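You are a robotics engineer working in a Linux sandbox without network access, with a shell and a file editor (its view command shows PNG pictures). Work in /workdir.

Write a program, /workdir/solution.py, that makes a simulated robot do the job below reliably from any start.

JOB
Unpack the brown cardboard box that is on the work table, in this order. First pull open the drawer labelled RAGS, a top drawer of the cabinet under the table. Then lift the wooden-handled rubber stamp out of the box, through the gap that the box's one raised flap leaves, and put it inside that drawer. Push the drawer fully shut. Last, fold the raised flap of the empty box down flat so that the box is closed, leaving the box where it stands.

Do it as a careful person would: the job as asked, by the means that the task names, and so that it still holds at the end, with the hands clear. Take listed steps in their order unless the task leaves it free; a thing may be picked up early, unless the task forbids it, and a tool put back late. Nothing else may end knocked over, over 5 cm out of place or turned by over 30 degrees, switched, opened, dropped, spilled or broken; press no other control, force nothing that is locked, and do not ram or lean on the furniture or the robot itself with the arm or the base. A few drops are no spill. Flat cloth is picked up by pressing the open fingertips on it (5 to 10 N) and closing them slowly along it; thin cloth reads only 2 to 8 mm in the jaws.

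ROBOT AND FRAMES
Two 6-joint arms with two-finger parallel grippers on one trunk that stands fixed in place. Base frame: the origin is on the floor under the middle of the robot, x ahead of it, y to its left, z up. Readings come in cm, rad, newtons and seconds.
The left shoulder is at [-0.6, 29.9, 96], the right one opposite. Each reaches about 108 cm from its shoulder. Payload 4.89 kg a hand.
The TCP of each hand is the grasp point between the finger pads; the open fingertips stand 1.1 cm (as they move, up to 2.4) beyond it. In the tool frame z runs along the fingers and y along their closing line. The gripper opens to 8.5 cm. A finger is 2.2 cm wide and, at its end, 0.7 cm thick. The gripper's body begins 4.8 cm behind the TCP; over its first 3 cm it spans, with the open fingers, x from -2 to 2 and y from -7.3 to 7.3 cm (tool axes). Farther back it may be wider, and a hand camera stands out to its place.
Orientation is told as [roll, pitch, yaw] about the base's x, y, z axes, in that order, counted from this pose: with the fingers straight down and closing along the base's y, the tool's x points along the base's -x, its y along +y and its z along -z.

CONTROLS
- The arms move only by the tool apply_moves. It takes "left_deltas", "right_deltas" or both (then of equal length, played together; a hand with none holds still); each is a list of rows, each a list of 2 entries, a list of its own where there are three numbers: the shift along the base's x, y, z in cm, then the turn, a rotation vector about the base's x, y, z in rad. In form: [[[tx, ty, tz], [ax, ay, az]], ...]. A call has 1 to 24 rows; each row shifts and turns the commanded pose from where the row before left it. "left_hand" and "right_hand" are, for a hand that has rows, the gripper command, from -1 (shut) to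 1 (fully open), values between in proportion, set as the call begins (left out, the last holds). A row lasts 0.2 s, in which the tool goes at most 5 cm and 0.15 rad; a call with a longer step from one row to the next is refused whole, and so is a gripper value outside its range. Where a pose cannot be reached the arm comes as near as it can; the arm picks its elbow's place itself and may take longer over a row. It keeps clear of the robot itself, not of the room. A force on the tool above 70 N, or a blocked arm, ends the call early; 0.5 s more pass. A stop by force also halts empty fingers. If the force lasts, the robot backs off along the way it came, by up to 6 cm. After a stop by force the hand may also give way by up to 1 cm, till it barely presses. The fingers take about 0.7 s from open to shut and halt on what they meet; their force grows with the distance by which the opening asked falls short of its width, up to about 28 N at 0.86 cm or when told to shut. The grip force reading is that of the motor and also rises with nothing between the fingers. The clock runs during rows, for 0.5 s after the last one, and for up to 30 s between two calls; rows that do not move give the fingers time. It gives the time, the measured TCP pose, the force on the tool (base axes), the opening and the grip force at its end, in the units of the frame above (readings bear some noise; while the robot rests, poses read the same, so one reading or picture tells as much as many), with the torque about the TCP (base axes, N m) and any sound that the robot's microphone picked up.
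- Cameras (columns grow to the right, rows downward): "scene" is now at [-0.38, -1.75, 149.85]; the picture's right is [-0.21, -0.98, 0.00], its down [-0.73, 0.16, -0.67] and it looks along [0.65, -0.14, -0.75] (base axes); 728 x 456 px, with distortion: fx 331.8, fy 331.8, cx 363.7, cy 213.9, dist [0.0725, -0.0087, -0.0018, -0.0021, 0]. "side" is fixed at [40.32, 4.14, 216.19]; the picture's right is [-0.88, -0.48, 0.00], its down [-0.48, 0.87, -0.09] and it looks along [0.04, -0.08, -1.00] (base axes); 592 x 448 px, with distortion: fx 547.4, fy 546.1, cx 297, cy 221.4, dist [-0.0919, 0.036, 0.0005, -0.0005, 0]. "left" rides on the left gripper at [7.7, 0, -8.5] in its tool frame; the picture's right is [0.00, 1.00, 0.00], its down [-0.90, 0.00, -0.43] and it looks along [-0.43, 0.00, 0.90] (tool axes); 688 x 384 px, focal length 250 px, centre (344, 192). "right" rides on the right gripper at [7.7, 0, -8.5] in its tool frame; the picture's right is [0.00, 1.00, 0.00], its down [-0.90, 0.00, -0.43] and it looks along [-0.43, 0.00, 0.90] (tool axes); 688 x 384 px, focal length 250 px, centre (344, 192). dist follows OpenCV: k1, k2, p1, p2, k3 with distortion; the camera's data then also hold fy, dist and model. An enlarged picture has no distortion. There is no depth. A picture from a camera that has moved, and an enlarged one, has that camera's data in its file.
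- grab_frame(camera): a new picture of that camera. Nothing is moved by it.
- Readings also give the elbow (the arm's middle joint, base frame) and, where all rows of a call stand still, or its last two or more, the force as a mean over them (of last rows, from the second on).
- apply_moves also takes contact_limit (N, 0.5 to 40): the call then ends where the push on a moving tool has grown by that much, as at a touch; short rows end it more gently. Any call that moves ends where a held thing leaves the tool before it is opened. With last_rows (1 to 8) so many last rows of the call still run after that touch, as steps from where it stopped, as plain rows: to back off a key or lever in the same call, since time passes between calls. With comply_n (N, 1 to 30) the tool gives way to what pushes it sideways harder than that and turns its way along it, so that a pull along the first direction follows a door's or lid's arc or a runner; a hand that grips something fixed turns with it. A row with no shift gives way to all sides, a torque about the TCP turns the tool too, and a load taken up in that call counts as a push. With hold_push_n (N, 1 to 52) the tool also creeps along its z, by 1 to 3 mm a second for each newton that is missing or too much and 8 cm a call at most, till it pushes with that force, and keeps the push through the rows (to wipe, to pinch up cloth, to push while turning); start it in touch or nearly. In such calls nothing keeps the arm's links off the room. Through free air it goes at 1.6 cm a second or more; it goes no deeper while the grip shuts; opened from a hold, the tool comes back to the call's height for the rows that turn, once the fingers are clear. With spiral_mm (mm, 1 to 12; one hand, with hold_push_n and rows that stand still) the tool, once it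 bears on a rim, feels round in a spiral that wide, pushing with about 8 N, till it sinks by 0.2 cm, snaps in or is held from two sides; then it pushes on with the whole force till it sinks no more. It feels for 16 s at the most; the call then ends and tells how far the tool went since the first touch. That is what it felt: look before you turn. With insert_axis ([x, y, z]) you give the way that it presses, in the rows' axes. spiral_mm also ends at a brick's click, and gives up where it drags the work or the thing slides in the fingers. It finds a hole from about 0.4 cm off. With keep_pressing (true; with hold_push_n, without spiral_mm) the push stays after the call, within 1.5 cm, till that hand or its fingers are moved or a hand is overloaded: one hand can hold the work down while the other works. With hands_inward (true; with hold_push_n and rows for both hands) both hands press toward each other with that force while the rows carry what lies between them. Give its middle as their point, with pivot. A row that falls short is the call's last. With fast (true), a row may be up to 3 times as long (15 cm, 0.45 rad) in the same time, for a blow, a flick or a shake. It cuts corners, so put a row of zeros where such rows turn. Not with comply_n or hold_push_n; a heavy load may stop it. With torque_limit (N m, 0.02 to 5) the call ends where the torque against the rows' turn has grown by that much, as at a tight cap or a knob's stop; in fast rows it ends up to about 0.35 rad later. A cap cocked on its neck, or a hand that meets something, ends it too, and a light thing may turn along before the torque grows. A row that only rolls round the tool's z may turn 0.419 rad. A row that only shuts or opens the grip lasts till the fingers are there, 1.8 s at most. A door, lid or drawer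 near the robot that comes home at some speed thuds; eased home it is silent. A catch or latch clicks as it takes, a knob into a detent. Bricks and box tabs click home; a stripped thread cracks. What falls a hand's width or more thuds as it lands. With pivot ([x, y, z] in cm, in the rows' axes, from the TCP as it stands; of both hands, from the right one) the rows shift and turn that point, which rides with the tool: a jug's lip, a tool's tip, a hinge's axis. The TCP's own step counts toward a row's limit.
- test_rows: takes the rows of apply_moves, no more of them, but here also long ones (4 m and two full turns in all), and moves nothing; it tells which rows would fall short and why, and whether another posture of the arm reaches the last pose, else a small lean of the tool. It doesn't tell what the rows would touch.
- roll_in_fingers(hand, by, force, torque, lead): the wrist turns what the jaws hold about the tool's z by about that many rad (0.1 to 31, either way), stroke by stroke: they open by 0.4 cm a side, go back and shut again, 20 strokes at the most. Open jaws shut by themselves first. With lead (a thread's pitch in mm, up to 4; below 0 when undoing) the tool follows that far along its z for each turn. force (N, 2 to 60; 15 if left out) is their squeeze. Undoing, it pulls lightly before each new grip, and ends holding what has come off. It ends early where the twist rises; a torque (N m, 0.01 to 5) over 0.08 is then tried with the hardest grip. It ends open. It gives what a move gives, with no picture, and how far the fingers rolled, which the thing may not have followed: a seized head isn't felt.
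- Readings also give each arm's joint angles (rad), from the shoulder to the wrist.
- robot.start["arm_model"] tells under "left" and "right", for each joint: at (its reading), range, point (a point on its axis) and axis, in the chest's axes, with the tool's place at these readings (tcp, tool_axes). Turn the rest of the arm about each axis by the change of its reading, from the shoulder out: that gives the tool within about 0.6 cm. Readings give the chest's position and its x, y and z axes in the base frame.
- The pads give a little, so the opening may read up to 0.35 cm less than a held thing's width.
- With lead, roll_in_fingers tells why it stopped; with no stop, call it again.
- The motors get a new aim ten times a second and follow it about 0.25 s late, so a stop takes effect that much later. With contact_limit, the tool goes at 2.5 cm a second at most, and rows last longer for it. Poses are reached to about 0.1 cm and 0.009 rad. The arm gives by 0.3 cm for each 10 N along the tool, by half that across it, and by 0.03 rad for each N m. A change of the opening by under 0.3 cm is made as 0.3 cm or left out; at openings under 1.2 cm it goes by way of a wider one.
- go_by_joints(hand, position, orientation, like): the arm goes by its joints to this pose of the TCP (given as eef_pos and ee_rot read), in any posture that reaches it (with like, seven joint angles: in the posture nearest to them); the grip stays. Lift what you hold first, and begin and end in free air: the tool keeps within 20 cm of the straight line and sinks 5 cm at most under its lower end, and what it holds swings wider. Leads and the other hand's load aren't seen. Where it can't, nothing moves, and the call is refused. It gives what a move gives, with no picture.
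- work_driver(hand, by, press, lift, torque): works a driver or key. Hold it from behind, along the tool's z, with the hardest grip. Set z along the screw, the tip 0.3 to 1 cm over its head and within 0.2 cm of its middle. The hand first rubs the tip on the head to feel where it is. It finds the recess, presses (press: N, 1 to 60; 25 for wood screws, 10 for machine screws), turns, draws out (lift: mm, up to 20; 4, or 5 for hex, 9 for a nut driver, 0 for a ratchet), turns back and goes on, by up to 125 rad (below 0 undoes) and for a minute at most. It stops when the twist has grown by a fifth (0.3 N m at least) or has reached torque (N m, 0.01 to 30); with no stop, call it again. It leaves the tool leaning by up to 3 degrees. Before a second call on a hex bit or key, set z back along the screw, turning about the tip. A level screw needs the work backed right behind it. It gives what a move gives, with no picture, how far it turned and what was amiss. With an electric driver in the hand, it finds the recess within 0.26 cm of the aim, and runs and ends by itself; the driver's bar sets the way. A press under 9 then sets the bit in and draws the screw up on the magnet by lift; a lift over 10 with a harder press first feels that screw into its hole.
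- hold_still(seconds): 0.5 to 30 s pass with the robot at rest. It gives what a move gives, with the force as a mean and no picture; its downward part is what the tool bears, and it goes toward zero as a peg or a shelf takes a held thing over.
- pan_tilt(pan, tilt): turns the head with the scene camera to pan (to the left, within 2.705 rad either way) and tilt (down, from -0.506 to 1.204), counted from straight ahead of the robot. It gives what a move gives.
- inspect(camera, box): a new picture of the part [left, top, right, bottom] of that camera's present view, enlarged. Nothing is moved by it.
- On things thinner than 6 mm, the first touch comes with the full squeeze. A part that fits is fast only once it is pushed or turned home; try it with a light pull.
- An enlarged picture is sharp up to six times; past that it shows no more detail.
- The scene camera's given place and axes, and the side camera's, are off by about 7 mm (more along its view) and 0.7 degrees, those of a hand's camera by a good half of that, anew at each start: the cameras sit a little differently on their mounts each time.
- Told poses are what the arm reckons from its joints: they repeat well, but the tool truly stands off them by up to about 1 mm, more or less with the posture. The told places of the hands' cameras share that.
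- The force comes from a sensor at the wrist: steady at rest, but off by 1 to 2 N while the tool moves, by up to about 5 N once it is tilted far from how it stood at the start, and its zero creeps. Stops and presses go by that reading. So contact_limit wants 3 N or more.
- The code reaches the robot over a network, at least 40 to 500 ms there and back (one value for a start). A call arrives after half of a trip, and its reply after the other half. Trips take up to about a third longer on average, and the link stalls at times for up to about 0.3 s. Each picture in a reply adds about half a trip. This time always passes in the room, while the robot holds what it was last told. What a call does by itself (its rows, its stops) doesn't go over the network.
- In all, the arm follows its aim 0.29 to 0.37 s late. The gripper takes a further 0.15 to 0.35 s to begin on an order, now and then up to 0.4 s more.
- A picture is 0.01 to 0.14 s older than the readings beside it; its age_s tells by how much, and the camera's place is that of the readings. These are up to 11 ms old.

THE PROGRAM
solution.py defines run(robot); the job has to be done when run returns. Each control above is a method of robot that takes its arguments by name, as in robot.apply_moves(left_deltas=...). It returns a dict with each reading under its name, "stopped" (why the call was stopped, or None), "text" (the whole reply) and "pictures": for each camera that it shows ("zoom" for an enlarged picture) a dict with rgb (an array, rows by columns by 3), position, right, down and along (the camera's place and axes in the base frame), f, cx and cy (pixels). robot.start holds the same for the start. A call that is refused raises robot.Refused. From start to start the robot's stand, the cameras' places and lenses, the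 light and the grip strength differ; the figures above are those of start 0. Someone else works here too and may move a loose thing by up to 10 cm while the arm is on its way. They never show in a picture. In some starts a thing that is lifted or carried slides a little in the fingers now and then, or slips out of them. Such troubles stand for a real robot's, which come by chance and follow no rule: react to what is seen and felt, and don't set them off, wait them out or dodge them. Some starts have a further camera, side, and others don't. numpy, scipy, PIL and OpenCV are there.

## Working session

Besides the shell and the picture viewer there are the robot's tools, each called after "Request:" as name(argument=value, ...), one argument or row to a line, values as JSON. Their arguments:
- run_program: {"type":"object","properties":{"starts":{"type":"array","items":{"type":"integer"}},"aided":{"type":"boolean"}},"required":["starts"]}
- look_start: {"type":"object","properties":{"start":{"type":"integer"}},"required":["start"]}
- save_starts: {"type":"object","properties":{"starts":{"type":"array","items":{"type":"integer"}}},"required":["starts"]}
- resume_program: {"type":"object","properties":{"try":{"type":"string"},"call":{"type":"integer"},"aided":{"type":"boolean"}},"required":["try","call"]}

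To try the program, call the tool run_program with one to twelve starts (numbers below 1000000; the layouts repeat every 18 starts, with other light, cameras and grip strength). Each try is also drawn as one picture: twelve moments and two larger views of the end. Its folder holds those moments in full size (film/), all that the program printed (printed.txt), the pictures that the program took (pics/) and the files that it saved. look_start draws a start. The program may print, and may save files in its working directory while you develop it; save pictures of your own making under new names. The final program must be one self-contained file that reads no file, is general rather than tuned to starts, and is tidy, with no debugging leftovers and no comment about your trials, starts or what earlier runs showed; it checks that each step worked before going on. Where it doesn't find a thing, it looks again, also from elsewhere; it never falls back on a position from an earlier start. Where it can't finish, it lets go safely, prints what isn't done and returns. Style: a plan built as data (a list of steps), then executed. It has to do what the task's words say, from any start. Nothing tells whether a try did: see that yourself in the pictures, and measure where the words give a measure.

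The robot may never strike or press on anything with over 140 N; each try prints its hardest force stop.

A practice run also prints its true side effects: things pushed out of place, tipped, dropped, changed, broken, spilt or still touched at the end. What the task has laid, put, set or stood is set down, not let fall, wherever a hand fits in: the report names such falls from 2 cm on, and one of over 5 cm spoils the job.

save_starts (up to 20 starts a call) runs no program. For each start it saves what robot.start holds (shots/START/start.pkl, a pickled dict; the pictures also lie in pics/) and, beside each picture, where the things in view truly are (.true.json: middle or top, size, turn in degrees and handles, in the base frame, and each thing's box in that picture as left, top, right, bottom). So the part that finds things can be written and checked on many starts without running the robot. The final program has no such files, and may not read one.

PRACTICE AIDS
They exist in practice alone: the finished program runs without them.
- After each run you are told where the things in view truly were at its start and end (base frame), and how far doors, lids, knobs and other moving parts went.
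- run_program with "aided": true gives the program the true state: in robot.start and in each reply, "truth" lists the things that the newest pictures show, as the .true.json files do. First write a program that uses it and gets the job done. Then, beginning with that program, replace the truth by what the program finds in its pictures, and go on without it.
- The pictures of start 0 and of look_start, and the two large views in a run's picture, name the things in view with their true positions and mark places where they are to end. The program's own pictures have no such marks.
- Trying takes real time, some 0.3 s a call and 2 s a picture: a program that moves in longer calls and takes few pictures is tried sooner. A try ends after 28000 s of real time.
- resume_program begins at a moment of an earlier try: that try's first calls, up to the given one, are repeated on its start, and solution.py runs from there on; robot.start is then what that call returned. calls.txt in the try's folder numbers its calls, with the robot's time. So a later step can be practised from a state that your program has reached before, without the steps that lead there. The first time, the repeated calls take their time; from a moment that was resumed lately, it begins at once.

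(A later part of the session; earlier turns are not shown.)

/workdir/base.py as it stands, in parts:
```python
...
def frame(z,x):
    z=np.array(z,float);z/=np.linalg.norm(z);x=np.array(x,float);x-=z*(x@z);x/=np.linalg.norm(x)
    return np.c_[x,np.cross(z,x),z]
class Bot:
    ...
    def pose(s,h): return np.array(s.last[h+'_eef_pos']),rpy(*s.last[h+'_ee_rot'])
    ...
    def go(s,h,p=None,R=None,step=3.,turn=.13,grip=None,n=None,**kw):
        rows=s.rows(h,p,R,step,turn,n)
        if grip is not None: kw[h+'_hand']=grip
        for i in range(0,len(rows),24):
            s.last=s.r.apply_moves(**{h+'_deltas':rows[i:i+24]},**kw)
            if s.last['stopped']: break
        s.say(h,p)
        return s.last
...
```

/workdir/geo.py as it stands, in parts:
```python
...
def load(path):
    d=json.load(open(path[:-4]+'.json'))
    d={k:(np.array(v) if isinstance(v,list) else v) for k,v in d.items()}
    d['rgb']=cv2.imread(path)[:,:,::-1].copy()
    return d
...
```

View /tmp/a.png

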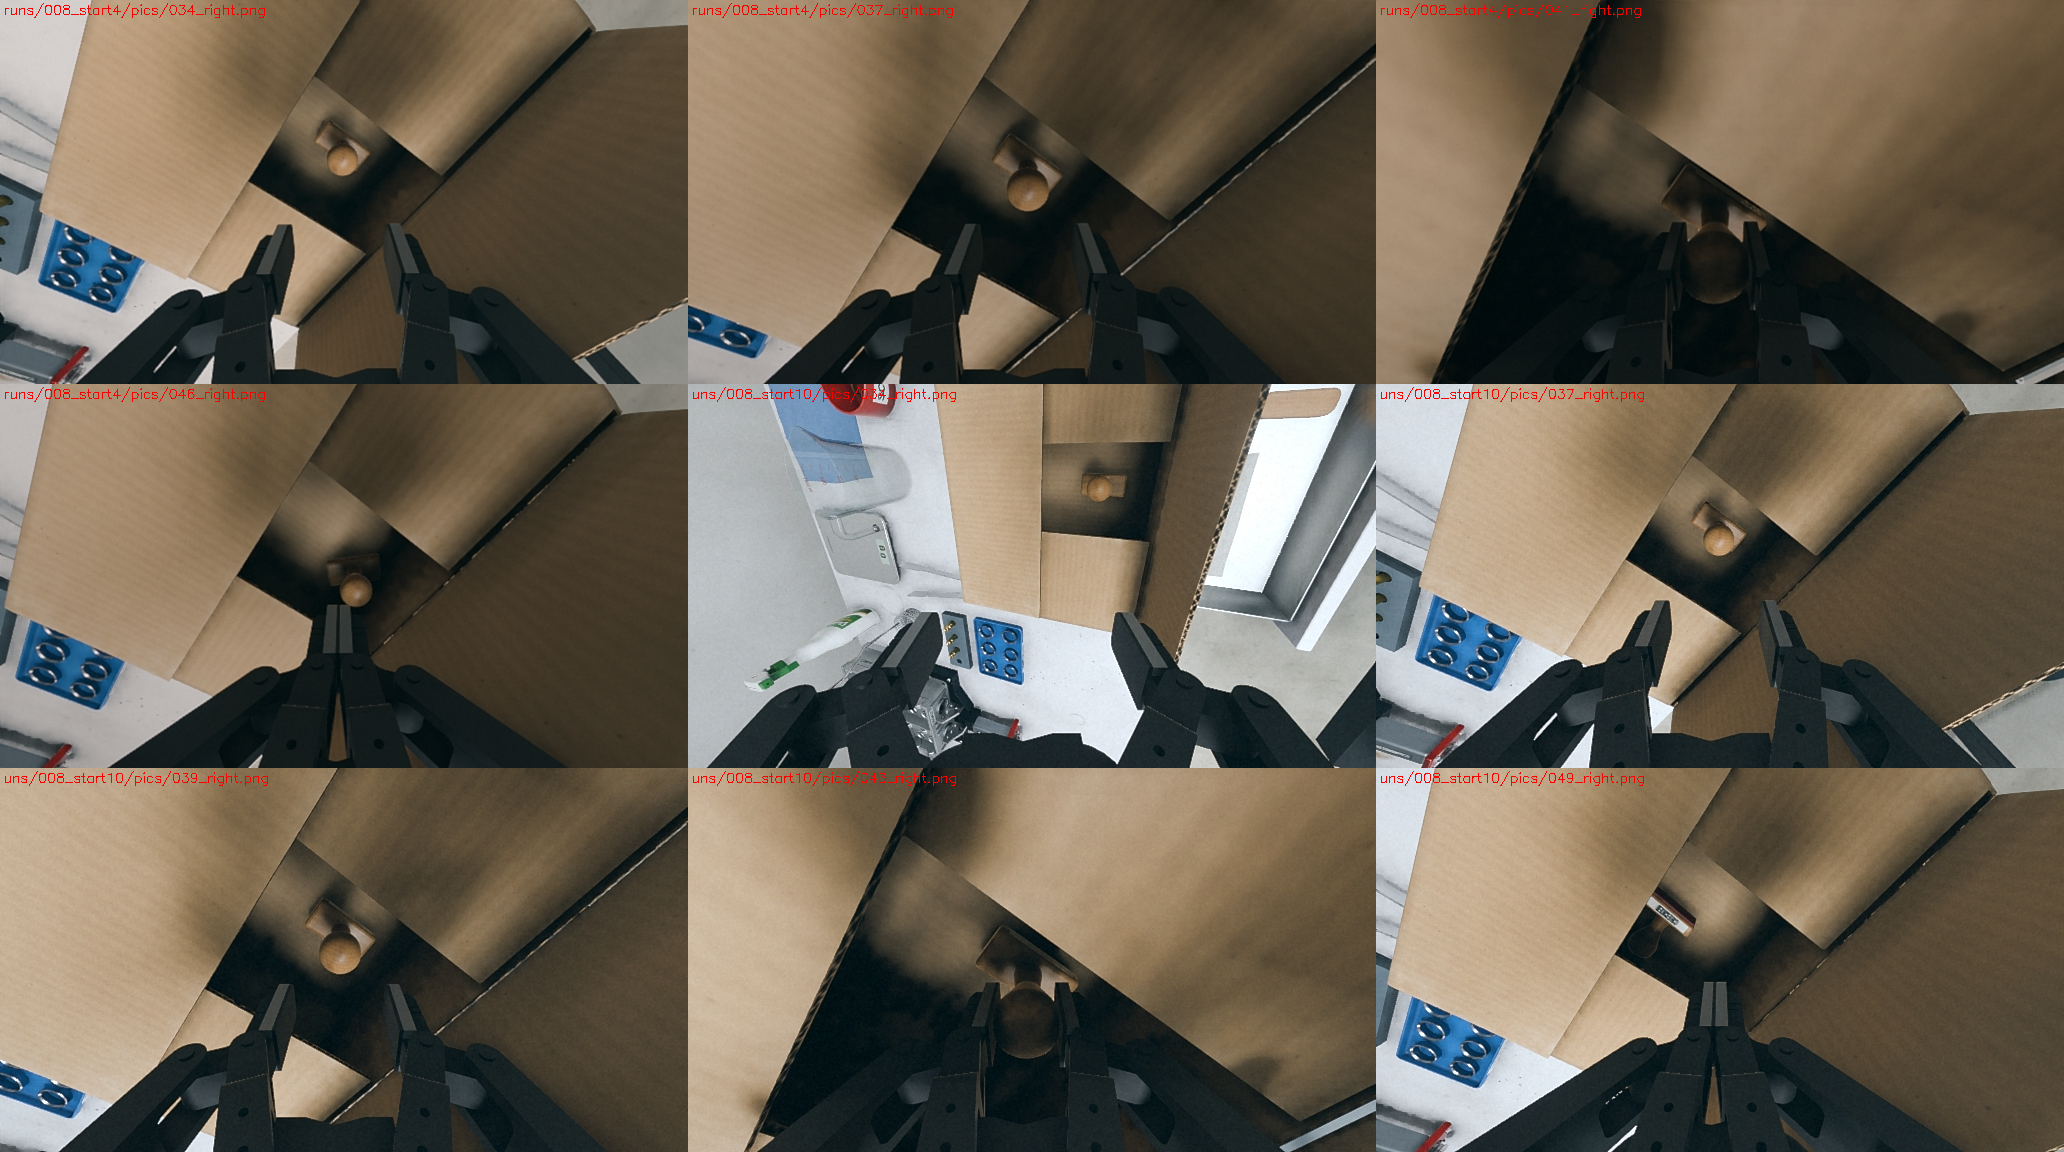

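```bash
cd /workdir && cp solution.py collect1.py && tail -8 runs/008_start10/calls.txt | cut -c1-200; python3 - <<'E'
import pickle
L=pickle.load(open('runs/008_start10/log.pkl','rb'))
for t in L[-1][3]:
    if 'box' in t['name'] or 'stamp' in t['name'] or 'flap' in t['name']: print(t)
print(L[-1][2].keys()); print({k:v for k,v in L[-1][2].items() if k!='rgb'}); print({k:v for k,v in L[0][2].items() if k!='rgb'}); print({k:v for k,v in L[3][2].items() if k!='rgb'})
print(L[-1][4].keys())
for e in L:
    if e[0]=='s109':
        print([t for t in e[3] if 'stamp' in t['name']])
E
```

```text
34 48.9 s apply_moves
35 51.3 s apply_moves
36 51.5 s grab_frame
37 53.8 s apply_moves
38 55.5 s hold_still
39 55.8 s grab_frame
40 56.1 s grab_frame
41 56.5 s grab_frame
{'name': 'rubber stamp', 'centre': [78.8, -0.5, 96.2], 'size': [6.2, 3.2, 7.8], 'yaw': -5.0, 'tilt': 89, 'foot_top_z': [94.5, 97.8], 'handles': [[79.0, 1.7, 96.2]]}
{'name': 'cardboard box front flap', 'centre': [66.1, -6.0, 112.2], 'handles': [[65.5, -6.0, 118.2]], 'moves': 'turns', 'axis': [0.0, -1.0, 0.0], 'pivot': [66.8, -6.0, 105.7], 'now': 6.0, 'shut_open': [-90.0, 60.0]}
{'name': 'cardboard box back flap', 'centre': [86.6, -6.0, 105.7], 'handles': [[80.7, -6.0, 105.7]], 'moves': 'turns', 'axis': [0.0, 1.0, 0.0], 'pivot': [93.2, -6.0, 105.7], 'now': -90.0, 'shut_open': [-90.0, 60.0]}
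{'name': 'cardboard box left flap', 'centre': [80.0, 5.6, 105.2], 'handles': [[80.0, -0.4, 105.2]], 'moves': 'turns', 'axis': [-1.0, 0.0, 0.0], 'pivot': [80.0, 12.2, 105.2], 'now': -90.0, 'shut_open': [-90.0, 60.0]}
{'name': 'cardboard box right flap', 'centre': [80.0, -17.6, 105.2], 'handles': [[80.0, -11.6, 105.2]], 'moves': 'turns', 'axis': [1.0, 0.0, 0.0], 'pivot': [80.0, -24.2, 105.2], 'now': -90.0, 'shut_open': [-90.0, 60.0]}
{'name': 'cardboard box', 'centre': [80.0, -6.0, 99.6], 'size': [36.8, 26.8, 11.2], 'yaw': -90.0, 'tilt': 0, 'foot_top_z': [94.0, 105.2]}
dict_keys(['position', 'right', 'down', 'along', 'f', 'cx', 'cy', 'age_s', 'rgb'])
{'position': array([ 78.61, -12.13, 122.49]), 'right': array([-0.7969, -0.6042,  0.0016]), 'down': array([-0.5454,  0.7205,  0.4281]), 'along': array([-0.2599,  0.3402, -0.9037]), 'f': 250.3, 'cx': 344.0, 'cy': 192.0, 'age_s': 0.035}
{'position': array([ 4.0000e-02, -1.0000e-02,  1.5021e+02]), 'right': array([-0.0014, -1.    ,  0.    ]), 'down': array([-0.7162,  0.001 , -0.6979]), 'along': array([ 0.6979, -0.001 , -0.7162]), 'f': 333.8, 'cx': 363.7, 'cy': 213.9, 'fy': 333.8, 'dist': array([ 0.0725, -0.0087, -0.0018, -0.0021,  0.    ]), 'model': 'radial', 'age_s': 0.035}
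{'position': array([ 4.0000e-02, -1.0000e-02,  1.5021e+02]), 'right': array([-0.0014, -1.    ,  0.    ]), 'down': array([-0.7162,  0.001 , -0.6979]), 'along': array([ 0.6979, -0.001 , -0.7162]), 'f': 1740.5, 'cx': 279.3, 'cy': 140.2, 'age_s': 0.043}
dict_keys(['stopped', 'text', 'clock', 'left_eef_pos', 'left_ee_rot', 'left_wrist_force', 'left_moment', 'left_opening', 'left_gripper_force', 'left_joint angles', 'left_elbow', 'right_eef_pos', 'right_ee_rot', 'right_wrist_force', 'right_moment', 'right_opening', 'right_gripper_force', 'right_joint angles', 'right_elbow', "right joints allow a turn about the tool's z of", 'chest position', 'chest axes', 'head pan, tilt', 'stopped in row 6 (right hand)'])
[{'name': 'rubber stamp', 'centre': [74.0, -6.0, 98.5], 'size': [6.2, 3.2, 7.8], 'yaw': 0.0, 'tilt': 0, 'foot_top_z': [94.6, 102.4], 'handles': [[74.0, -6.0, 100.7]]}]
```

```bash
cd /workdir && cat base.py > solution.py && cat >> solution.py <<'E'
def run(robot):
    import sys; sys.stdout=open('log.txt','w',buffering=1)
    b=Bot(robot);log=[];h='right'
    def pic(tag,box=None):
        r=robot.inspect(camera=h,box=box) if box else robot.grab_frame(camera=h)
        log.append((tag,h,list(r['pictures'].values())[0],r['truth'],{k:v for k,v in b.last.items() if k not in('pictures','truth')}))
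        pickle.dump(log,open('log.pkl','wb'))
        print([(t['name'],t['centre'],t.get('yaw'),t.get('now')) for t in r['truth'] if t['name'] in('cardboard box','rubber stamp','cardboard box front flap')])
    G=np.array([73.4,-6,0])
    def RR(g,t=0):
        g=np.radians(g);R=frame([0,0,-1],[np.sin(g),-np.cos(g),0])
        return R@Rot.from_rotvec([0,np.radians(t),0]).as_matrix()
    b.go(h,G+[0,0,114],RR(37),grip=1)
    for g,p,t in((37,[0,0,116],0),(37,[0,0,111],0),(90,[0,0,113],0),(0,[1,0,113],0),(0,[1,4,113],0),(37,[0,4,114],0)):
        b.go(h,G+p,RR(g,t));pic('v')
        if p[2]==111: pic('z',[200,40,480,240])
    for grip in(-1,-.25):
      for g,t in((37,0),(37,8),(37,16),(60,8),(15,8)):
        R=RR(g,t)
        b.go(h,G+[0,0,110],R,grip=grip)
        z=R[:,2]
        top=G+[0,0,105.4]+z*3
        b.go(h,top-z*0,R)
        F0=np.array(b.last[h+'_wrist_force']);M0=np.array(b.last[h+'_moment'])
        b.go(h,top+z*6.5,R,step=.3,contact_limit=3.5)
        F=np.array(b.last[h+'_wrist_force'])-F0;M=np.array(b.last[h+'_moment'])-M0
        print('PROBE',grip,b.last[h+'_opening'],g,t,'tcp',b.last[h+'_eef_pos'],'F tool',(F@R).round(1),'M tool',(M@R).round(2),bool(b.last['stopped']))
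        b.go(h,top-z*3,R);pic('p')
E
```

```text
(no output)
```

Request:
resume_program(
  try="008_start10",
  call=41,
  aided=true,
)

```text
start 10: the program ran to its end; ended at 157 s after 64 calls; force stops 0; side effects: none; picture: runs/009_start10/film.png
truly, at the start (base frame, cm): rag drawer middle [74.4, -4.5, 80.0], slid to 0.0 (shut 0.0, open 40.0); rubber stamp middle [74.0, -6.0, 98.5], turned 0.0 degrees; cardboard box front flap middle [66.1, -6.0, 112.2], turned to 6.0 degrees (shut -90.0, open 60.0)
truly, at the end (base frame, cm): rag drawer middle [52.5, -4.5, 80.0], slid to 21.89 (shut 0.0, open 40.0); rubber stamp middle [78.8, -0.5, 96.2], turned -4.0 degrees; rag drawer top [62.1, -4.5, 75.7], turned 0.0 degrees; cardboard box front flap middle [63.0, -6.2, 111.0], turned to 36.1 degrees (shut -90.0, open 60.0); cardboard box middle [80.1, -5.9, 99.6], turned -89.0 degrees; cardboard box left flap middle [79.9, 5.7, 105.2], turned to -90.0 degrees (shut -90.0, open 60.0); cardboard box back flap middle [86.7, -5.9, 105.7], turned to -90.0 degrees (shut -90.0, open 60.0); cardboard box right flap middle [80.2, -17.5, 105.3], turned to -89.8 degrees (shut -90.0, open 60.0); masking tape middle [78.1, -16.0, 76.9], turned 0.0 degrees; shop rag middle [55.0, 2.0, 75.8], its own corners [[49.6, -10.4, 75.8], [49.8, -10.3, 76.0], [48.9, 13.6, 76.0], [48.6, 13.6, 75.8]], 52% lying open; steel tongs middle [101.4, 17.6, 95.2], turned 2.0 degrees; valve seat ring middle [90.5, 26.6, 94.9], turned 0.0 degrees; nail brush middle [48.1, -17.0, 77.4], turned 0.0 degrees; valve seat ring middle [96.4, 26.7, 94.9], turned 20.0 degrees; card drawer middle [74.4, -4.5, 64.0], slid to 0.0 (shut 0.0, open 40.0); measuring jug middle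 [115.5, -5.0, 101.2], turned 90.0 degrees
truly, parts that move: rag drawer slides from 0 (shut) to 400 (open) mm: 0 at the start, 0 to 218.9 on the way, 218.9 at the end; cardboard box front flap turns from -90 (shut) to 60 (open) degrees: 6 at the start, 6 to 36.1 on the way, 36.1 at the end; cardboard box left flap turns from -90 (shut) to 60 (open) degrees: -90 at the start, -90 to -89.3 on the way, -90 at the end; cardboard box right flap turns from -90 (shut) to 60 (open) degrees: -90 at the start, -90 to -89.8 on the way, -89.8 at the end; card drawer slides from 0 (shut) to 400 (open) mm: 0 at the start, 0 to 0 on the way, 0 at the end; cardboard box back flap turns from -90 (shut) to 60 (open) degrees: -90 at the start, -90 to -90 on the way, -90 at the end
```

```bash
cd /workdir && grep -E "PROBE|^\[" runs/009_start10/log.txt | cut -c1-220; cat > show.py <<'E'
import sys,pickle,numpy as np,cv2
def sheet(ims,out='/tmp/a.png',cols=3,w=None):
    if w: ims=[cv2.resize(i,(w,int(i.shape[0]*w/i.shape[1])),interpolation=cv2.INTER_AREA) for i in ims]
    ims=[i if i.ndim==3 else np.dstack([i]*3) for i in ims]
    H=max(i.shape[0] for i in ims);W=max(i.shape[1] for i in ims)
    M=np.zeros(((len(ims)+cols-1)//cols*H,cols*W,3),np.uint8)
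    for k,i in enumerate(ims): M[k//cols*H:k//cols*H+i.shape[0],k%cols*W:k%cols*W+i.shape[1]]=i
    cv2.imwrite(out,M[:,:,::-1])
def gam(i,g=.5): return (255*(i/255.)**g).astype(np.uint8)
E
python3 - <<'E'
from show import *
L=pickle.load(open('runs/009_start10/log.pkl','rb'))
sheet([gam(e[2]['rgb'][:300,130:560]) if e[0]=='v' else cv2.resize(gam(e[2]['rgb']),(430,300),interpolation=cv2.INTER_AREA) for e in L if e[0] in 'vz'],cols=4)
E
```

```text
[('rubber stamp', [78.8, -0.5, 96.2], -5.0, None), ('cardboard box front flap', [66.1, -6.0, 112.2], None, 6.0), ('cardboard box', [80.0, -6.0, 99.6], -90.0, None)]
[('rubber stamp', [78.8, -0.5, 96.2], -5.0, None), ('cardboard box front flap', [66.1, -6.0, 112.2], None, 6.0), ('cardboard box', [80.0, -6.0, 99.6], -90.0, None)]
[('rubber stamp', [78.8, -0.5, 96.2], -5.0, None), ('cardboard box front flap', [66.1, -6.0, 112.2], None, 6.0), ('cardboard box', [80.0, -6.0, 99.6], -90.0, None)]
[('rubber stamp', [78.8, -0.5, 96.2], -5.0, None), ('cardboard box front flap', [66.1, -6.0, 112.2], None, 6.0), ('cardboard box', [80.0, -6.0, 99.6], -90.0, None)]
[('rubber stamp', [78.8, -0.5, 96.2], -5.0, None), ('cardboard box front flap', [66.1, -6.0, 112.2], None, 6.0), ('cardboard box', [80.0, -6.0, 99.6], -90.0, None)]
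[('rubber stamp', [78.8, -0.5, 96.2], -5.0, None), ('cardboard box front flap', [66.1, -6.0, 112.2], None, 6.0), ('cardboard box', [80.0, -6.0, 99.6], -90.0, None)]
[('rubber stamp', [78.8, -0.5, 96.2], -5.0, None), ('cardboard box front flap', [66.1, -6.0, 112.2], None, 6.0), ('cardboard box', [80.0, -6.0, 99.6], -90.0, None)]
PROBE -1 0.0 37 0 tcp [73.73, -5.82, 100.99] F tool [-0.7  0.2  0.2] M tool [0.02 0.08 0.04] True
[('rubber stamp', [78.8, -0.5, 96.2], -5.0, None), ('cardboard box front flap', [65.9, -6.0, 112.2], None, 8.5), ('cardboard box', [80.0, -6.0, 99.6], -90.0, None)]
PROBE -1 0.0 37 8 tcp [74.37, -6.31, 101.91] F tool [ 0.3 -0.4 -0.1] M tool [-0.06 -0.06  0.03] True
[('rubber stamp', [78.9, -0.5, 96.2], -5.0, None), ('cardboard box front flap', [65.7, -6.1, 112.2], None, 10.7), ('cardboard box', [80.1, -6.0, 99.6], -90.0, None)]
PROBE -1 0.0 37 16 tcp [74.57, -6.78, 102.85] F tool [-0.3 -0.  -0.2] M tool [0.01 0.02 0.01] True
[('rubber stamp', [78.9, -0.8, 96.2], -4.0, None), ('cardboard box front flap', [65.3, -6.4, 112.1], None, 13.7), ('cardboard box', [80.1, -6.2, 99.6], -89.0, None)]
PROBE -1 0.0 60 8 tcp [73.93, -6.34, 101.04] F tool [ 0.   0.2 -0.2] M tool [-0.03  0.05  0.04] True
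[('rubber stamp', [78.9, -0.7, 96.2], -4.0, None), ('cardboard box front flap', [65.3, -6.4, 112.1], None, 14.4), ('cardboard box', [80.1, -6.2, 99.6], -89.0, None)]
PROBE -1 0.0 15 8 tcp [73.63, -6.75, 99.43] F tool [ 0.5 -0.1  0.4] M tool [-0.01 -0.04  0.02] True
[('rubber stamp', [78.9, -0.8, 96.2], -4.0, None), ('cardboard box front flap', [65.1, -6.4, 112.0], None, 15.8), ('cardboard box', [80.1, -6.3, 99.6], -89.0, None)]
PROBE -0.25 3.2 37 0 tcp [73.46, -5.95, 99.3] F tool [ 0.7  0.9 -0.5] M tool [ 0.11 -0.08  0.04] True
[('rubber stamp', [78.9, -0.8, 96.2], -4.0, None), ('cardboard box front flap', [65.0, -6.4, 112.0], None, 16.5), ('cardboard box', [80.1, -6.3, 99.6], -89.0, None)]
PROBE -0.25 3.2 37 8 tcp [73.83, -6.62, 99.96] F tool [ 0.1 -0.1 -0.3] M tool [ 0.   -0.01  0.01] True
[('rubber stamp', [78.9, -0.8, 96.2], -4.0, None), ('cardboard box front flap', [64.9, -6.5, 111.9], None, 18.3), ('cardboard box', [80.1, -6.3, 99.6], -89.0, None)]
PROBE -0.25 3.2 37 16 tcp [74.48, -7.54, 98.82] F tool [ 0.1 -0.2  0.1] M tool [-0.02 -0.03  0.01] True
[('rubber stamp', [78.9, -0.5, 96.2], -4.0, None), ('cardboard box front flap', [63.1, -6.1, 111.0], None, 36.0), ('cardboard box', [80.2, -5.9, 99.6], -89.0, None)]
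PROBE -0.25 3.16 60 8 tcp [73.83, -6.26, 101.99] F tool [-0.3 -0.3 -0.1] M tool [-0.04  0.02  0.04] True
[('rubber stamp', [78.9, -0.5, 96.2], -4.0, None), ('cardboard box front flap', [63.1, -6.1, 111.0], None, 36.0), ('cardboard box', [80.2, -5.9, 99.6], -89.0, None)]
PROBE -0.25 3.2 15 8 tcp [73.59, -6.73, 99.96] F tool [ 0.4 -0.5  0.6] M tool [-0.07 -0.08  0.01] True
[('rubber stamp', [78.8, -0.5, 96.2], -4.0, None), ('cardboard box front flap', [63.0, -6.2, 111.0], None, 36.1), ('cardboard box', [80.1, -5.9, 99.6], -89.0, None)]
```

View /tmp/a.png

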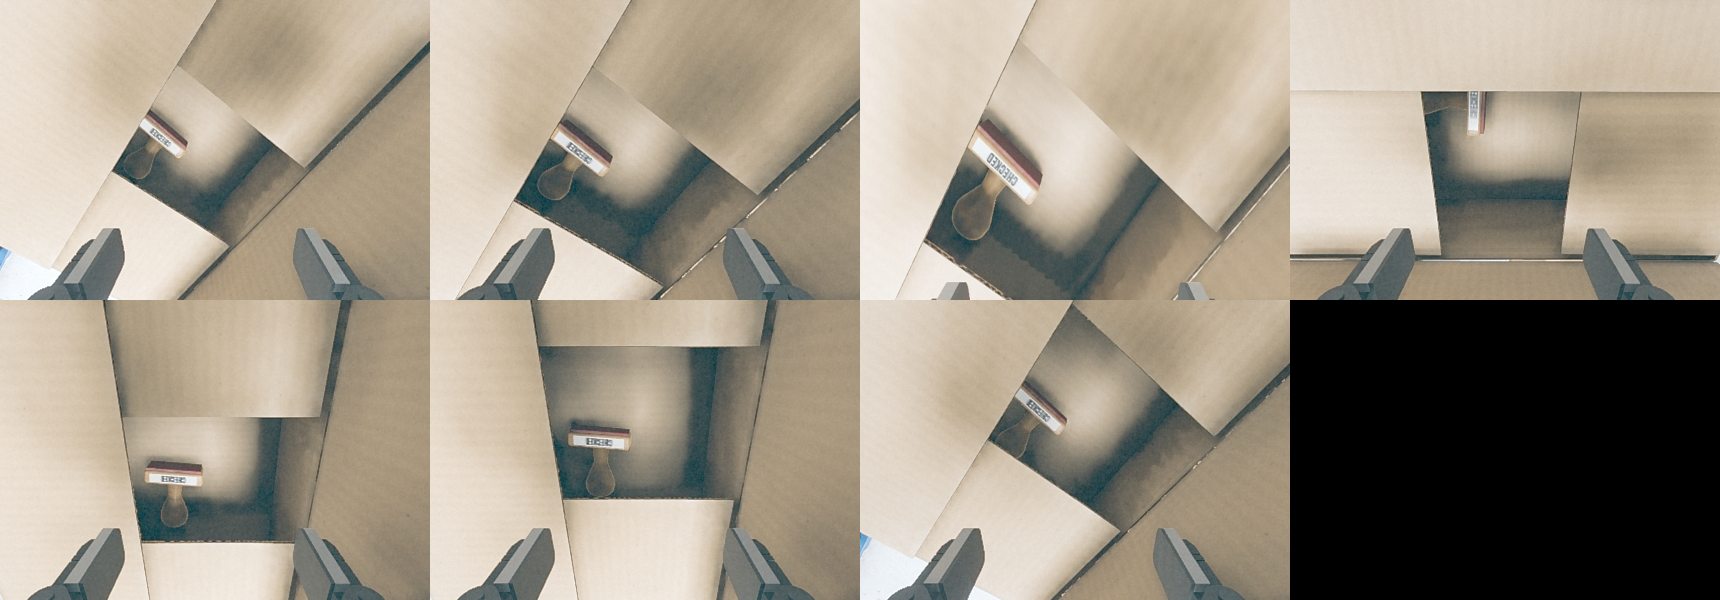

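```bash
cd /workdir && cat base.py > solution.py && cat >> solution.py <<'E'
def run(robot):
    import sys; sys.stdout=open('log.txt','w',buffering=1)
    b=Bot(robot);h='right'
    def RR(g):
        g=np.radians(g);return frame([0,0,-1],[np.sin(g),-np.cos(g),0])
    Y=-20
    b.go(h,[40,Y,110],RR(0),grip=-1)
    out=[]
    for g in(-90,-53,-37,-18,0,18,37,53,90):
      for grip in((-1,-.25,.1) if abs(g)<90 else (-1,)):
        b.go(h,[42.5,Y,92],RR(g),grip=grip)
        x=43.5
        for d in(11,9,8,7,6,5,4,3,1):
            b.go(h,[x,Y,94-d],RR(g))
            b.go(h,[55,Y,94-d],RR(g),step=.5,contact_limit=3)
            p=b.pose(h)[0];x=p[0]-1
            print('PROBE',g,b.last[h+'_opening'],d,round(55-p[0],2),round(p[1]-Y,2),round(94-p[2],2),b.last[h+'_wrist_force'],bool(b.last['stopped']))
            b.go(h,[x,Y,94-d],RR(g))
E
```

```text
(no output)
```

Request:
run_program(
  starts=[0],
  aided=true,
)

```text
start 0: the program ran to its end; ended at 937 s after 645 calls; force stops 2, the hardest at 70 N; side effects: none; picture: runs/010_start0/film.png
truly, at the start (base frame, cm): rag drawer middle [69.4, -4.5, 80.0], slid to 0.0 (shut 0.0, open 40.0); rubber stamp middle [69.0, -6.0, 98.5], turned 0.0 degrees; cardboard box front flap middle [61.1, -6.0, 112.2], turned to 6.0 degrees (shut -90.0, open 60.0); cardboard box right flap middle [75.0, -17.6, 105.2], turned to -90.0 degrees (shut -90.0, open 60.0); cardboard box left flap middle [75.0, 5.6, 105.2], turned to -90.0 degrees (shut -90.0, open 60.0)
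truly, at the end (base frame, cm): rag drawer middle [69.4, -4.5, 80.0], slid to 0.0 (shut 0.0, open 40.0); rubber stamp middle [70.2, -5.9, 98.5], turned 2.0 degrees; cardboard box front flap middle [62.4, -6.2, 112.2], turned to 6.0 degrees (shut -90.0, open 60.0); cardboard box right flap middle [76.7, -17.2, 105.2], turned to -90.0 degrees (shut -90.0, open 60.0); cardboard box middle [76.2, -5.6, 99.6], turned -88.0 degrees; cardboard box back flap middle [82.9, -5.4, 105.7], turned to -90.0 degrees (shut -90.0, open 60.0); cardboard box left flap middle [75.8, 5.9, 105.2], turned to -90.0 degrees (shut -90.0, open 60.0); card drawer middle [69.4, -4.5, 64.0], slid to 0.0 (shut 0.0, open 40.0)
truly, parts that move: rag drawer slides from 0 (shut) to 400 (open) mm: 0 at the start, 0 to 0 on the way, 0 at the end; cardboard box front flap turns from -90 (shut) to 60 (open) degrees: 6 at the start, 6 to 6 on the way, 6 at the end; cardboard box right flap turns from -90 (shut) to 60 (open) degrees: -90 at the start, -90 to -90 on the way, -90 at the end; cardboard box left flap turns from -90 (shut) to 60 (open) degrees: -90 at the start, -90 to -90 on the way, -90 at the end; cardboard box back flap turns from -90 (shut) to 60 (open) degrees: -90 at the start, -90 to -90 on the way, -90 at the end; card drawer slides from 0 (shut) to 400 (open) mm: 0 at the start, 0 to 0 on the way, 0 at the end
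```

```bash
cd /workdir && grep PROBE runs/010_start0/log.txt | awk '{k=$2" "$3; if(k!=p){printf "\n%s %4.1f: ",$2,$3; p=k}; printf "%s:%.1f ",$4,$5}'; echo; grep "above 70\|70 N" runs/010_start0/log.txt | cut -c1-300
```

```text
-90  0.0: 11:5.4 9:5.5 8:2.1 7:2.1 6:2.0 5:1.9 4:1.9 3:1.7 1:1.3 
-53  0.0: 11:5.4 9:5.3 8:4.8 7:4.8 6:4.8 5:4.3 4:3.7 3:3.3 1:1.6 
-53  3.2: 11:5.4 9:5.4 8:5.1 7:5.1 6:4.9 5:4.5 4:4.4 3:4.1 
-53  3.2: 1:2.5 
-53  4.7: 11:5.4 9:5.4 8:5.2 7:5.1 6:5.0 5:4.8 4:4.7 3:4.5 1:3.0 
-37  0.0: 11:5.6 9:5.8 8:5.7 7:5.8 6:5.7 5:5.0 4:4.5 3:3.7 1:1.7 
-37  3.2: 11:6.2 9:6.2 8:6.1 7:6.1 6:5.8 5:5.5 4:5.1 
-37  3.2: 3:4.8 1:3.0 
-37  4.7: 11:6.3 9:6.2 8:6.3 7:6.2 6:5.9 5:5.7 4:5.5 3:5.3 1:3.6 
-18  0.0: 11:6.1 9:6.4 8:6.3 7:6.3 6:6.3 5:5.5 4:4.7 3:3.9 1:1.7 
-18  3.2: 11:6.8 9:6.8 8:6.8 7:6.8 6:6.4 5:6.0 4:5.6 3:5.3 1:3.3 
-18  4.7: 11:7.0 9:7.0 8:6.9 7:6.9 6:6.6 5:6.3 4:6.1 3:5.8 1:4.0 
0  0.0: 11:6.1 9:6.3 8:6.3 7:6.3 
0  0.3: 6:6.2 
0  0.0: 5:5.4 4:4.6 3:3.8 1:1.6 
0  3.2: 11:6.8 9:6.8 8:6.8 7:6.8 6:6.4 5:5.9 4:5.6 
0  3.2: 3:5.2 1:3.2 
0  4.7: 11:6.9 9:6.9 8:6.9 7:6.8 6:6.5 5:6.3 4:6.0 3:5.8 
0  4.6: 1:3.9 
18  0.0: 11:6.1 9:6.4 8:6.4 7:6.4 6:6.2 5:5.5 4:4.7 3:4.0 1:1.7 
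18  3.2: 11:6.8 9:6.8 8:6.8 7:6.7 6:6.4 5:6.0 4:5.7 3:5.3 
18  3.2: 1:3.3 
18  4.7: 11:7.0 9:6.9 8:7.0 7:6.9 6:6.5 5:6.4 4:6.1 3:5.8 
18  4.6: 1:4.0 
37  0.0: 11:7.0 9:6.5 8:5.8 7:5.8 6:5.7 5:5.0 4:4.4 3:3.7 1:1.7 
37  3.2: 11:6.9 9:6.5 8:6.2 7:6.2 6:5.9 5:5.4 4:5.2 
37  3.2: 3:4.9 1:3.0 
37  4.7: 11:6.9 9:6.6 8:6.3 7:6.2 6:6.0 5:5.7 4:5.5 3:5.4 1:3.6 
53  0.0: 11:8.6 9:8.1 8:4.8 7:4.8 6:4.8 5:4.2 4:3.7 3:3.3 1:1.6 
53  3.2: 11:8.6 9:8.0 8:5.1 7:5.1 6:4.8 5:4.6 4:4.4 3:4.1 
53  3.2: 1:2.5 
53  4.7: 11:8.6 9:8.1 8:5.2 7:5.1 6:5.0 5:4.8 4:4.7 3:4.5 1:3.0 
90  0.0: 11:9.8 9:9.1 8:2.1 7:2.1 6:2.0 5:2.0 4:1.8 3:1.6 1:1.3 
t=432.7 right want [ 55 -20  88] at [48.76, -20.04, 88.05] [-0.002, -0.005, 1.568] F [0.5, 0.4, -0.2] M [-0.08, 0.08, 0.0] open 0.27 0.2 q [0.19, 0.154, 0.0, 2.135, 2.292, 1.567, -1.377] STOP stopped in row 5 (right hand): the force on the tool passed its limit at 70 N (the readings are from after t
t=517.3 right want [ 55 -20  89] at [48.7, -20.0, 89.09] [-0.004, 0.003, 1.566] F [0.4, 0.0, -0.9] M [-0.02, 0.05, -0.01] open 4.67 0.1 q [0.195, 0.136, 0.0, 2.121, 2.26, 1.574, -1.37] STOP stopped in row 5 (right hand): the force on the tool passed its limit at 70 N (the readings are from after the
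```

```bash
cd /workdir && grep -B3 -A1 -m2 PROBE runs/009_start10/log.txt | cut -c1-330; ls runs/009_start10/film
```

```text
t=74.5 right want [ 73.4  -6.  110. ] at [73.44, -5.98, 109.99] [0.008, 0.0, 2.215] F [0.1, 0.0, 0.2] M [0.01, 0.03, 0.0] open 0.0 30.1 q [0.316, 0.675, 0.0, 0.764, 1.433, 1.574, -1.899] STOP None []
t=76.0 right want [ 73.4  -6.  102.4] at [73.43, -5.98, 102.4] [-0.004, -0.002, 2.215] F [0.4, 0.0, 0.3] M [0.01, 0.04, 0.01] open 0.0 29.5 q [0.314, 0.661, 0.0, 0.986, 1.649, 1.567, -1.901] STOP None []
t=80.9 right want [73.4 -6.  95.9] at [73.73, -5.82, 100.99] [-0.03, 0.012, 2.217] F [-0.2, 0.4, 0.1] M [-0.04, -0.02, -0.03] open 0.0 30.2 q [0.316, 0.656, 0.0, 1.038, 1.726, 1.573, -1.901] STOP stopped in row 17 (right hand): the arm was blocked (forearm on something outside); the commanded pose is now the measured one []
PROBE -1 0.0 37 0 tcp [73.73, -5.82, 100.99] F tool [-0.7  0.2  0.2] M tool [0.02 0.08 0.04] True
t=82.2 right want [ 73.4  -6.  105.4] at [73.38, -6.0, 105.36] [0.002, -0.002, 2.217] F [-0.1, 0.3, -0.3] M [-0.04, -0.02, 0.0] open 0.0 29.8 q [0.314, 0.66, 0.0, 0.911, 1.569, 1.571, -1.902] STOP None []
--
t=83.9 right want [ 73.4  -6.  110. ] at [73.45, -6.0, 110.05] [0.0, 0.138, 2.215] F [-0.3, 0.5, 0.0] M [-0.07, -0.05, -0.02] open 0.0 30.0 q [0.356, 0.653, 0.0, 0.82, 1.513, 1.703, -1.862] STOP None []
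t=85.4 right want [ 73.65  -6.33 102.43] at [73.6, -6.31, 102.43] [-0.003, 0.143, 2.215] F [-0.7, 0.2, 0.4] M [-0.02, -0.08, 0.0] open 0.0 29.3 q [0.353, 0.649, 0.0, 1.023, 1.716, 1.707, -1.866] STOP None []
t=89.9 right want [74.2  -7.06 95.99] at [74.37, -6.31, 101.91] [-0.036, 0.156, 2.215] F [-0.2, 0.2, 0.5] M [0.0, 0.0, -0.04] open 0.0 29.5 q [0.351, 0.649, 0.0, 1.047, 1.777, 1.709, -1.873] STOP stopped in row 15 (right hand): the arm was blocked (forearm on something outside); the commanded pose is now the measured one []
PROBE -1 0.0 37 8 tcp [74.37, -6.31, 101.91] F tool [ 0.3 -0.4 -0.1] M tool [-0.06 -0.06  0.03] True
t=91.2 right want [ 73.4  -6.  105.4] at [73.42, -6.02, 105.45] [-0.004, 0.143, 2.22] F [-0.5, 0.2, -0.6] M [-0.02, -0.07, -0.02] open 0.0 29.7 q [0.358, 0.642, 0.0, 0.956, 1.644, 1.707, -1.866] STOP None []
00_0s.png
01_12s.png
02_24s.png
03_42s.png
04_56s.png
05_68s.png
06_81s.png
07_98s.png
08_111s.png
09_132s.png
10_148s.png
11_157s.png
```

View /workdir/runs/009_start10/film.png

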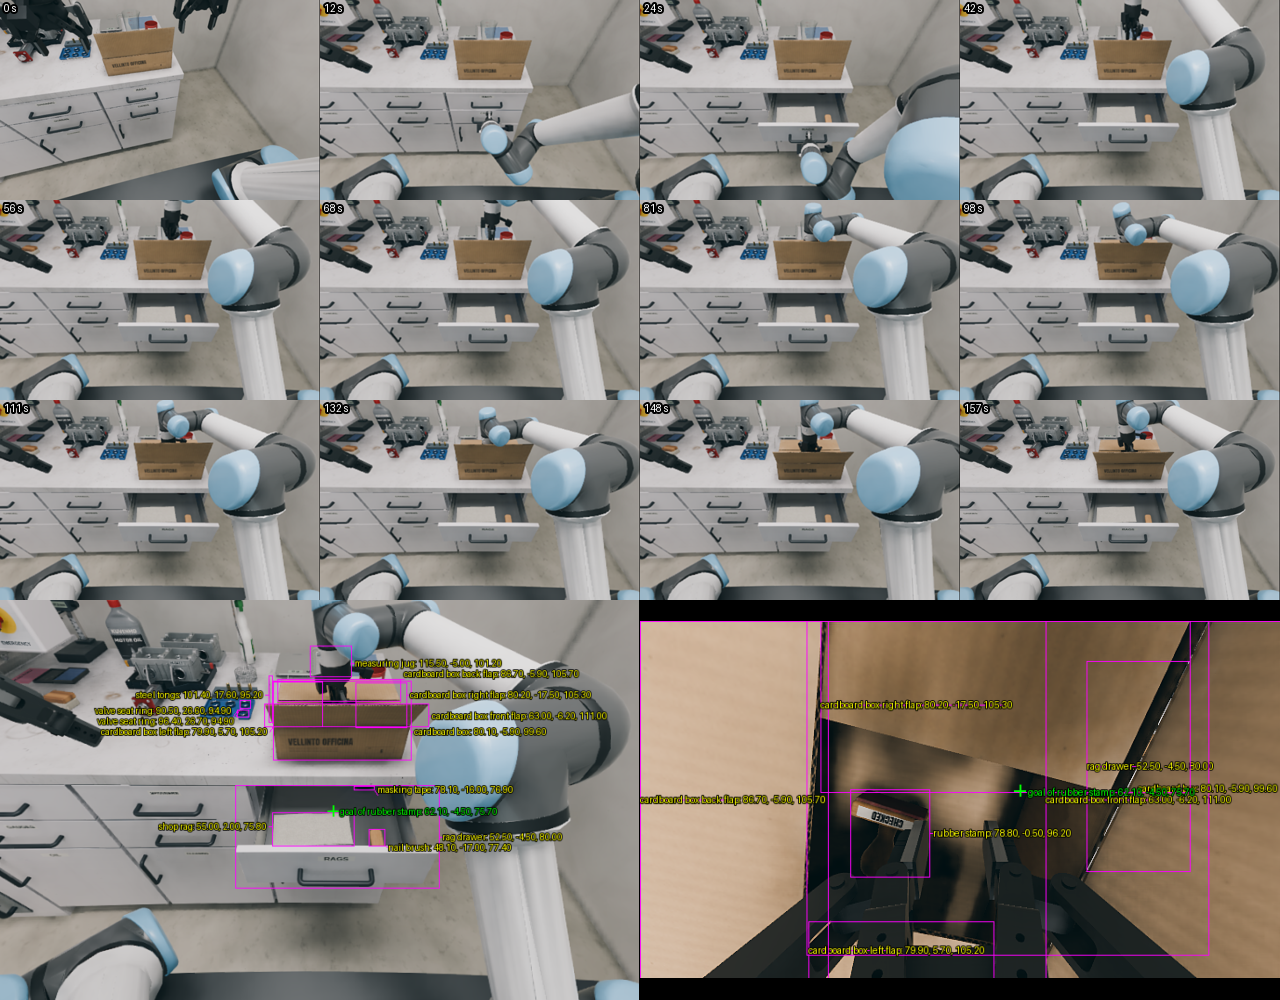

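```bash
cd /workdir && python3 - <<'E'
import pickle,numpy as np
s=pickle.load(open('shots/0/start.pkl','rb'))
print(s['arm_model']['right'])
E
grep -o "stopped in row.*" runs/009_start10/log.txt | cut -c1-110; grep -B1 PROBE runs/009_start10/log.txt | grep -o " at \[.*\] F\| q \[.*\] S" | paste - -; grep -h "want \[.* 100.9\]" runs/00[78]*/log.txt | grep -o "[a-z]* want.*\] F\| q \[.*" | paste - - | cut -c1-200
```

```text
{'at': [0.13544, -0.20543, 0.0, 1.36048, 1.15488, 1.5708, 0.13509], 'range': [[-2.96706, 2.96706], [-1.65806, 1.95477], [0.0, 0.0], [0.03491, 2.86234], [-1.15192, 4.76475], [-2.96706, 2.96706], [-3.05433, 3.05433]], 'point': [[6.0, -42.0, 0.0], [4.14, -28.33, 0.0], [4.14, -28.33, 0.0], [-2.68, -42.48, 41.61], [32.85, -37.63, 57.44], [31.13, -25.05, 57.44], [41.04, -23.7, 47.44]], 'axis': [[0.0, 0.0, 1.0], [-0.1351, 0.9908, 0.0], [0.0, 0.0, 0.0], [-0.1351, 0.9908, 0.0], [0.1351, -0.9908, 0.0], [-0.9908, -0.1351, 0.0002], [-0.0002, -0.0001, -1.0]], 'slides': [False, False, False, False, False, False, False], 'tcp': [41.04, -23.7, 33.23], 'tool_axes': [[-1.0, -0.0004, 0.0002], [-0.0004, 1.0, -0.0001], [-0.0002, -0.0001, -1.0]]}
stopped in row 17 (right hand): the arm was blocked (forearm on something outside); the commanded pose is now 
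stopped in row 15 (right hand): the arm was blocked (forearm on something outside); the commanded pose is now 
stopped in row 12 (right hand): the arm was blocked (forearm on something outside); the commanded pose is now 
stopped in row 7 (right hand): the force on the tool changed by as much as was asked; the commanded pose now l
stopped in row 17 (right hand): the force on the tool changed by as much as was asked; the commanded pose now 
stopped in row 13 (right hand): the force on the tool changed by as much as was asked; the commanded pose now 
stopped in row 13 (right hand): the force on the tool changed by as much as was asked; the commanded pose now 
stopped in row 15 (right hand): the force on the tool changed by as much as was asked; the commanded pose now 
stopped in row 4 (right hand): the force on the tool changed by as much as was asked; the commanded pose now l
stopped in row 11 (right hand): the force on the tool changed by as much as was asked; the commanded pose now 
 at [73.73, -5.82, 100.99] [-0.03, 0.012, 2.217] F	 q [0.316, 0.656, 0.0, 1.038, 1.726, 1.573, -1.901] S
 at [74.37, -6.31, 101.91] [-0.036, 0.156, 2.215] F	 q [0.351, 0.649, 0.0, 1.047, 1.777, 1.709, -1.873] S
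 at [74.57, -6.78, 102.85] [-0.031, 0.29, 2.217] F	 q [0.384, 0.642, 0.0, 1.059, 1.808, 1.841, -1.85] S
 at [73.93, -6.34, 101.04] [0.002, 0.136, 2.615] F	 q [0.34, 0.634, 0.0, 1.094, 1.815, 1.676, -2.279] S
 at [73.63, -6.75, 99.43] [-0.009, 0.136, 1.833] F	 q [0.347, 0.686, 0.0, 1.026, 1.707, 1.707, -1.487] S
 at [73.46, -5.95, 99.3] [-0.002, -0.002, 2.215] F	 q [0.314, 0.674, 0.0, 1.044, 1.717, 1.569, -1.901] S
 at [73.83, -6.62, 99.96] [-0.001, 0.14, 2.215] F	 q [0.347, 0.661, 0.0, 1.065, 1.77, 1.703, -1.871] S
 at [74.48, -7.54, 98.82] [0.006, 0.281, 2.215] F	 q [0.377, 0.668, 0.0, 1.108, 1.848, 1.843, -1.848] S
 at [73.83, -6.26, 101.99] [-0.007, 0.138, 2.62] F	 q [0.34, 0.623, 0.0, 1.089, 1.808, 1.67, -2.285] S
 at [73.59, -6.73, 99.96] [0.002, 0.14, 1.835] F	 q [0.349, 0.688, 0.0, 1.005, 1.679, 1.71, -1.484] S
right want [ 64.   -6.  100.9] at [64.02, -5.96, 100.97] [-0.002, 0.0, 2.215] F	 q [0.358, 0.457, 0.0, 1.344, 1.805, 1.571, -1.857] STOP None []
left want [ 74.    4.  100.9] at [74.08, 4.0, 100.84] [-0.004, 0.009, -2.215] F	 q [0.34, 0.712, 0.0, 0.939, 1.649, 1.581, -1.876] STOP None []
right want [ 74.   -6.  100.9] at [74.0, -5.99, 100.89] [0.0, -0.002, 2.218] F	 q [0.311, 0.681, 0.0, 0.99, 1.67, 1.569, -1.908] STOP None []
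left want [ 74.    4.  100.9] at [73.95, 3.95, 100.8] [-0.002, -0.003, -2.218] F	 q [0.337, 0.71, 0.0, 0.942, 1.649, 1.569, -1.883] STOP None []
right want [ 69.   -6.  100.9] at [69.09, -5.98, 100.84] [-0.003, 0.002, 2.213] F	 q [0.333, 0.564, 0.0, 1.183, 1.752, 1.573, -1.88] STOP None []
right want [ 74.   -6.  100.9] at [73.93, -6.11, 100.98] [0.0, -0.004, 2.213] F	 q [0.311, 0.679, 0.0, 0.991, 1.667, 1.567, -1.902] STOP None []
right want [ 69.   -6.  100.9] at [69.02, -5.98, 100.78] [0.003, 0.002, 2.211] F	 q [0.335, 0.565, 0.0, 1.18, 1.745, 1.574, -1.876] STOP None []
right want [ 64.   -6.  100.9] at [63.95, -6.0, 100.93] [-0.007, 0.0, 2.215] F	 q [0.358, 0.454, 0.0, 1.354, 1.813, 1.569, -1.859] STOP None []
right want [ 74.   -6.  100.9] at [74.01, -5.93, 100.85] [0.0, 0.0, 2.213] F	 q [0.312, 0.682, 0.0, 0.99, 1.672, 1.569, -1.901] STOP None []
left want [ 74.    4.  100.9] at [74.06, 3.99, 100.87] [0.003, 0.0, -2.22] F	 q [0.337, 0.709, 0.0, 0.944, 1.656, 1.569, -1.883] STOP None []
right want [ 69.   -6.  100.9] at [69.0, -6.04, 100.81] [0.005, 0.0, 2.215] F	 q [0.333, 0.567, 0.0, 1.176, 1.738, 1.573, -1.881] STOP None []
right want [ 64.   -6.  100.9] at [64.08, -6.0, 101.0] [0.0, 0.0, 2.216] F	 q [0.358, 0.459, 0.0, 1.342, 1.801, 1.571, -1.859] STOP None []
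```

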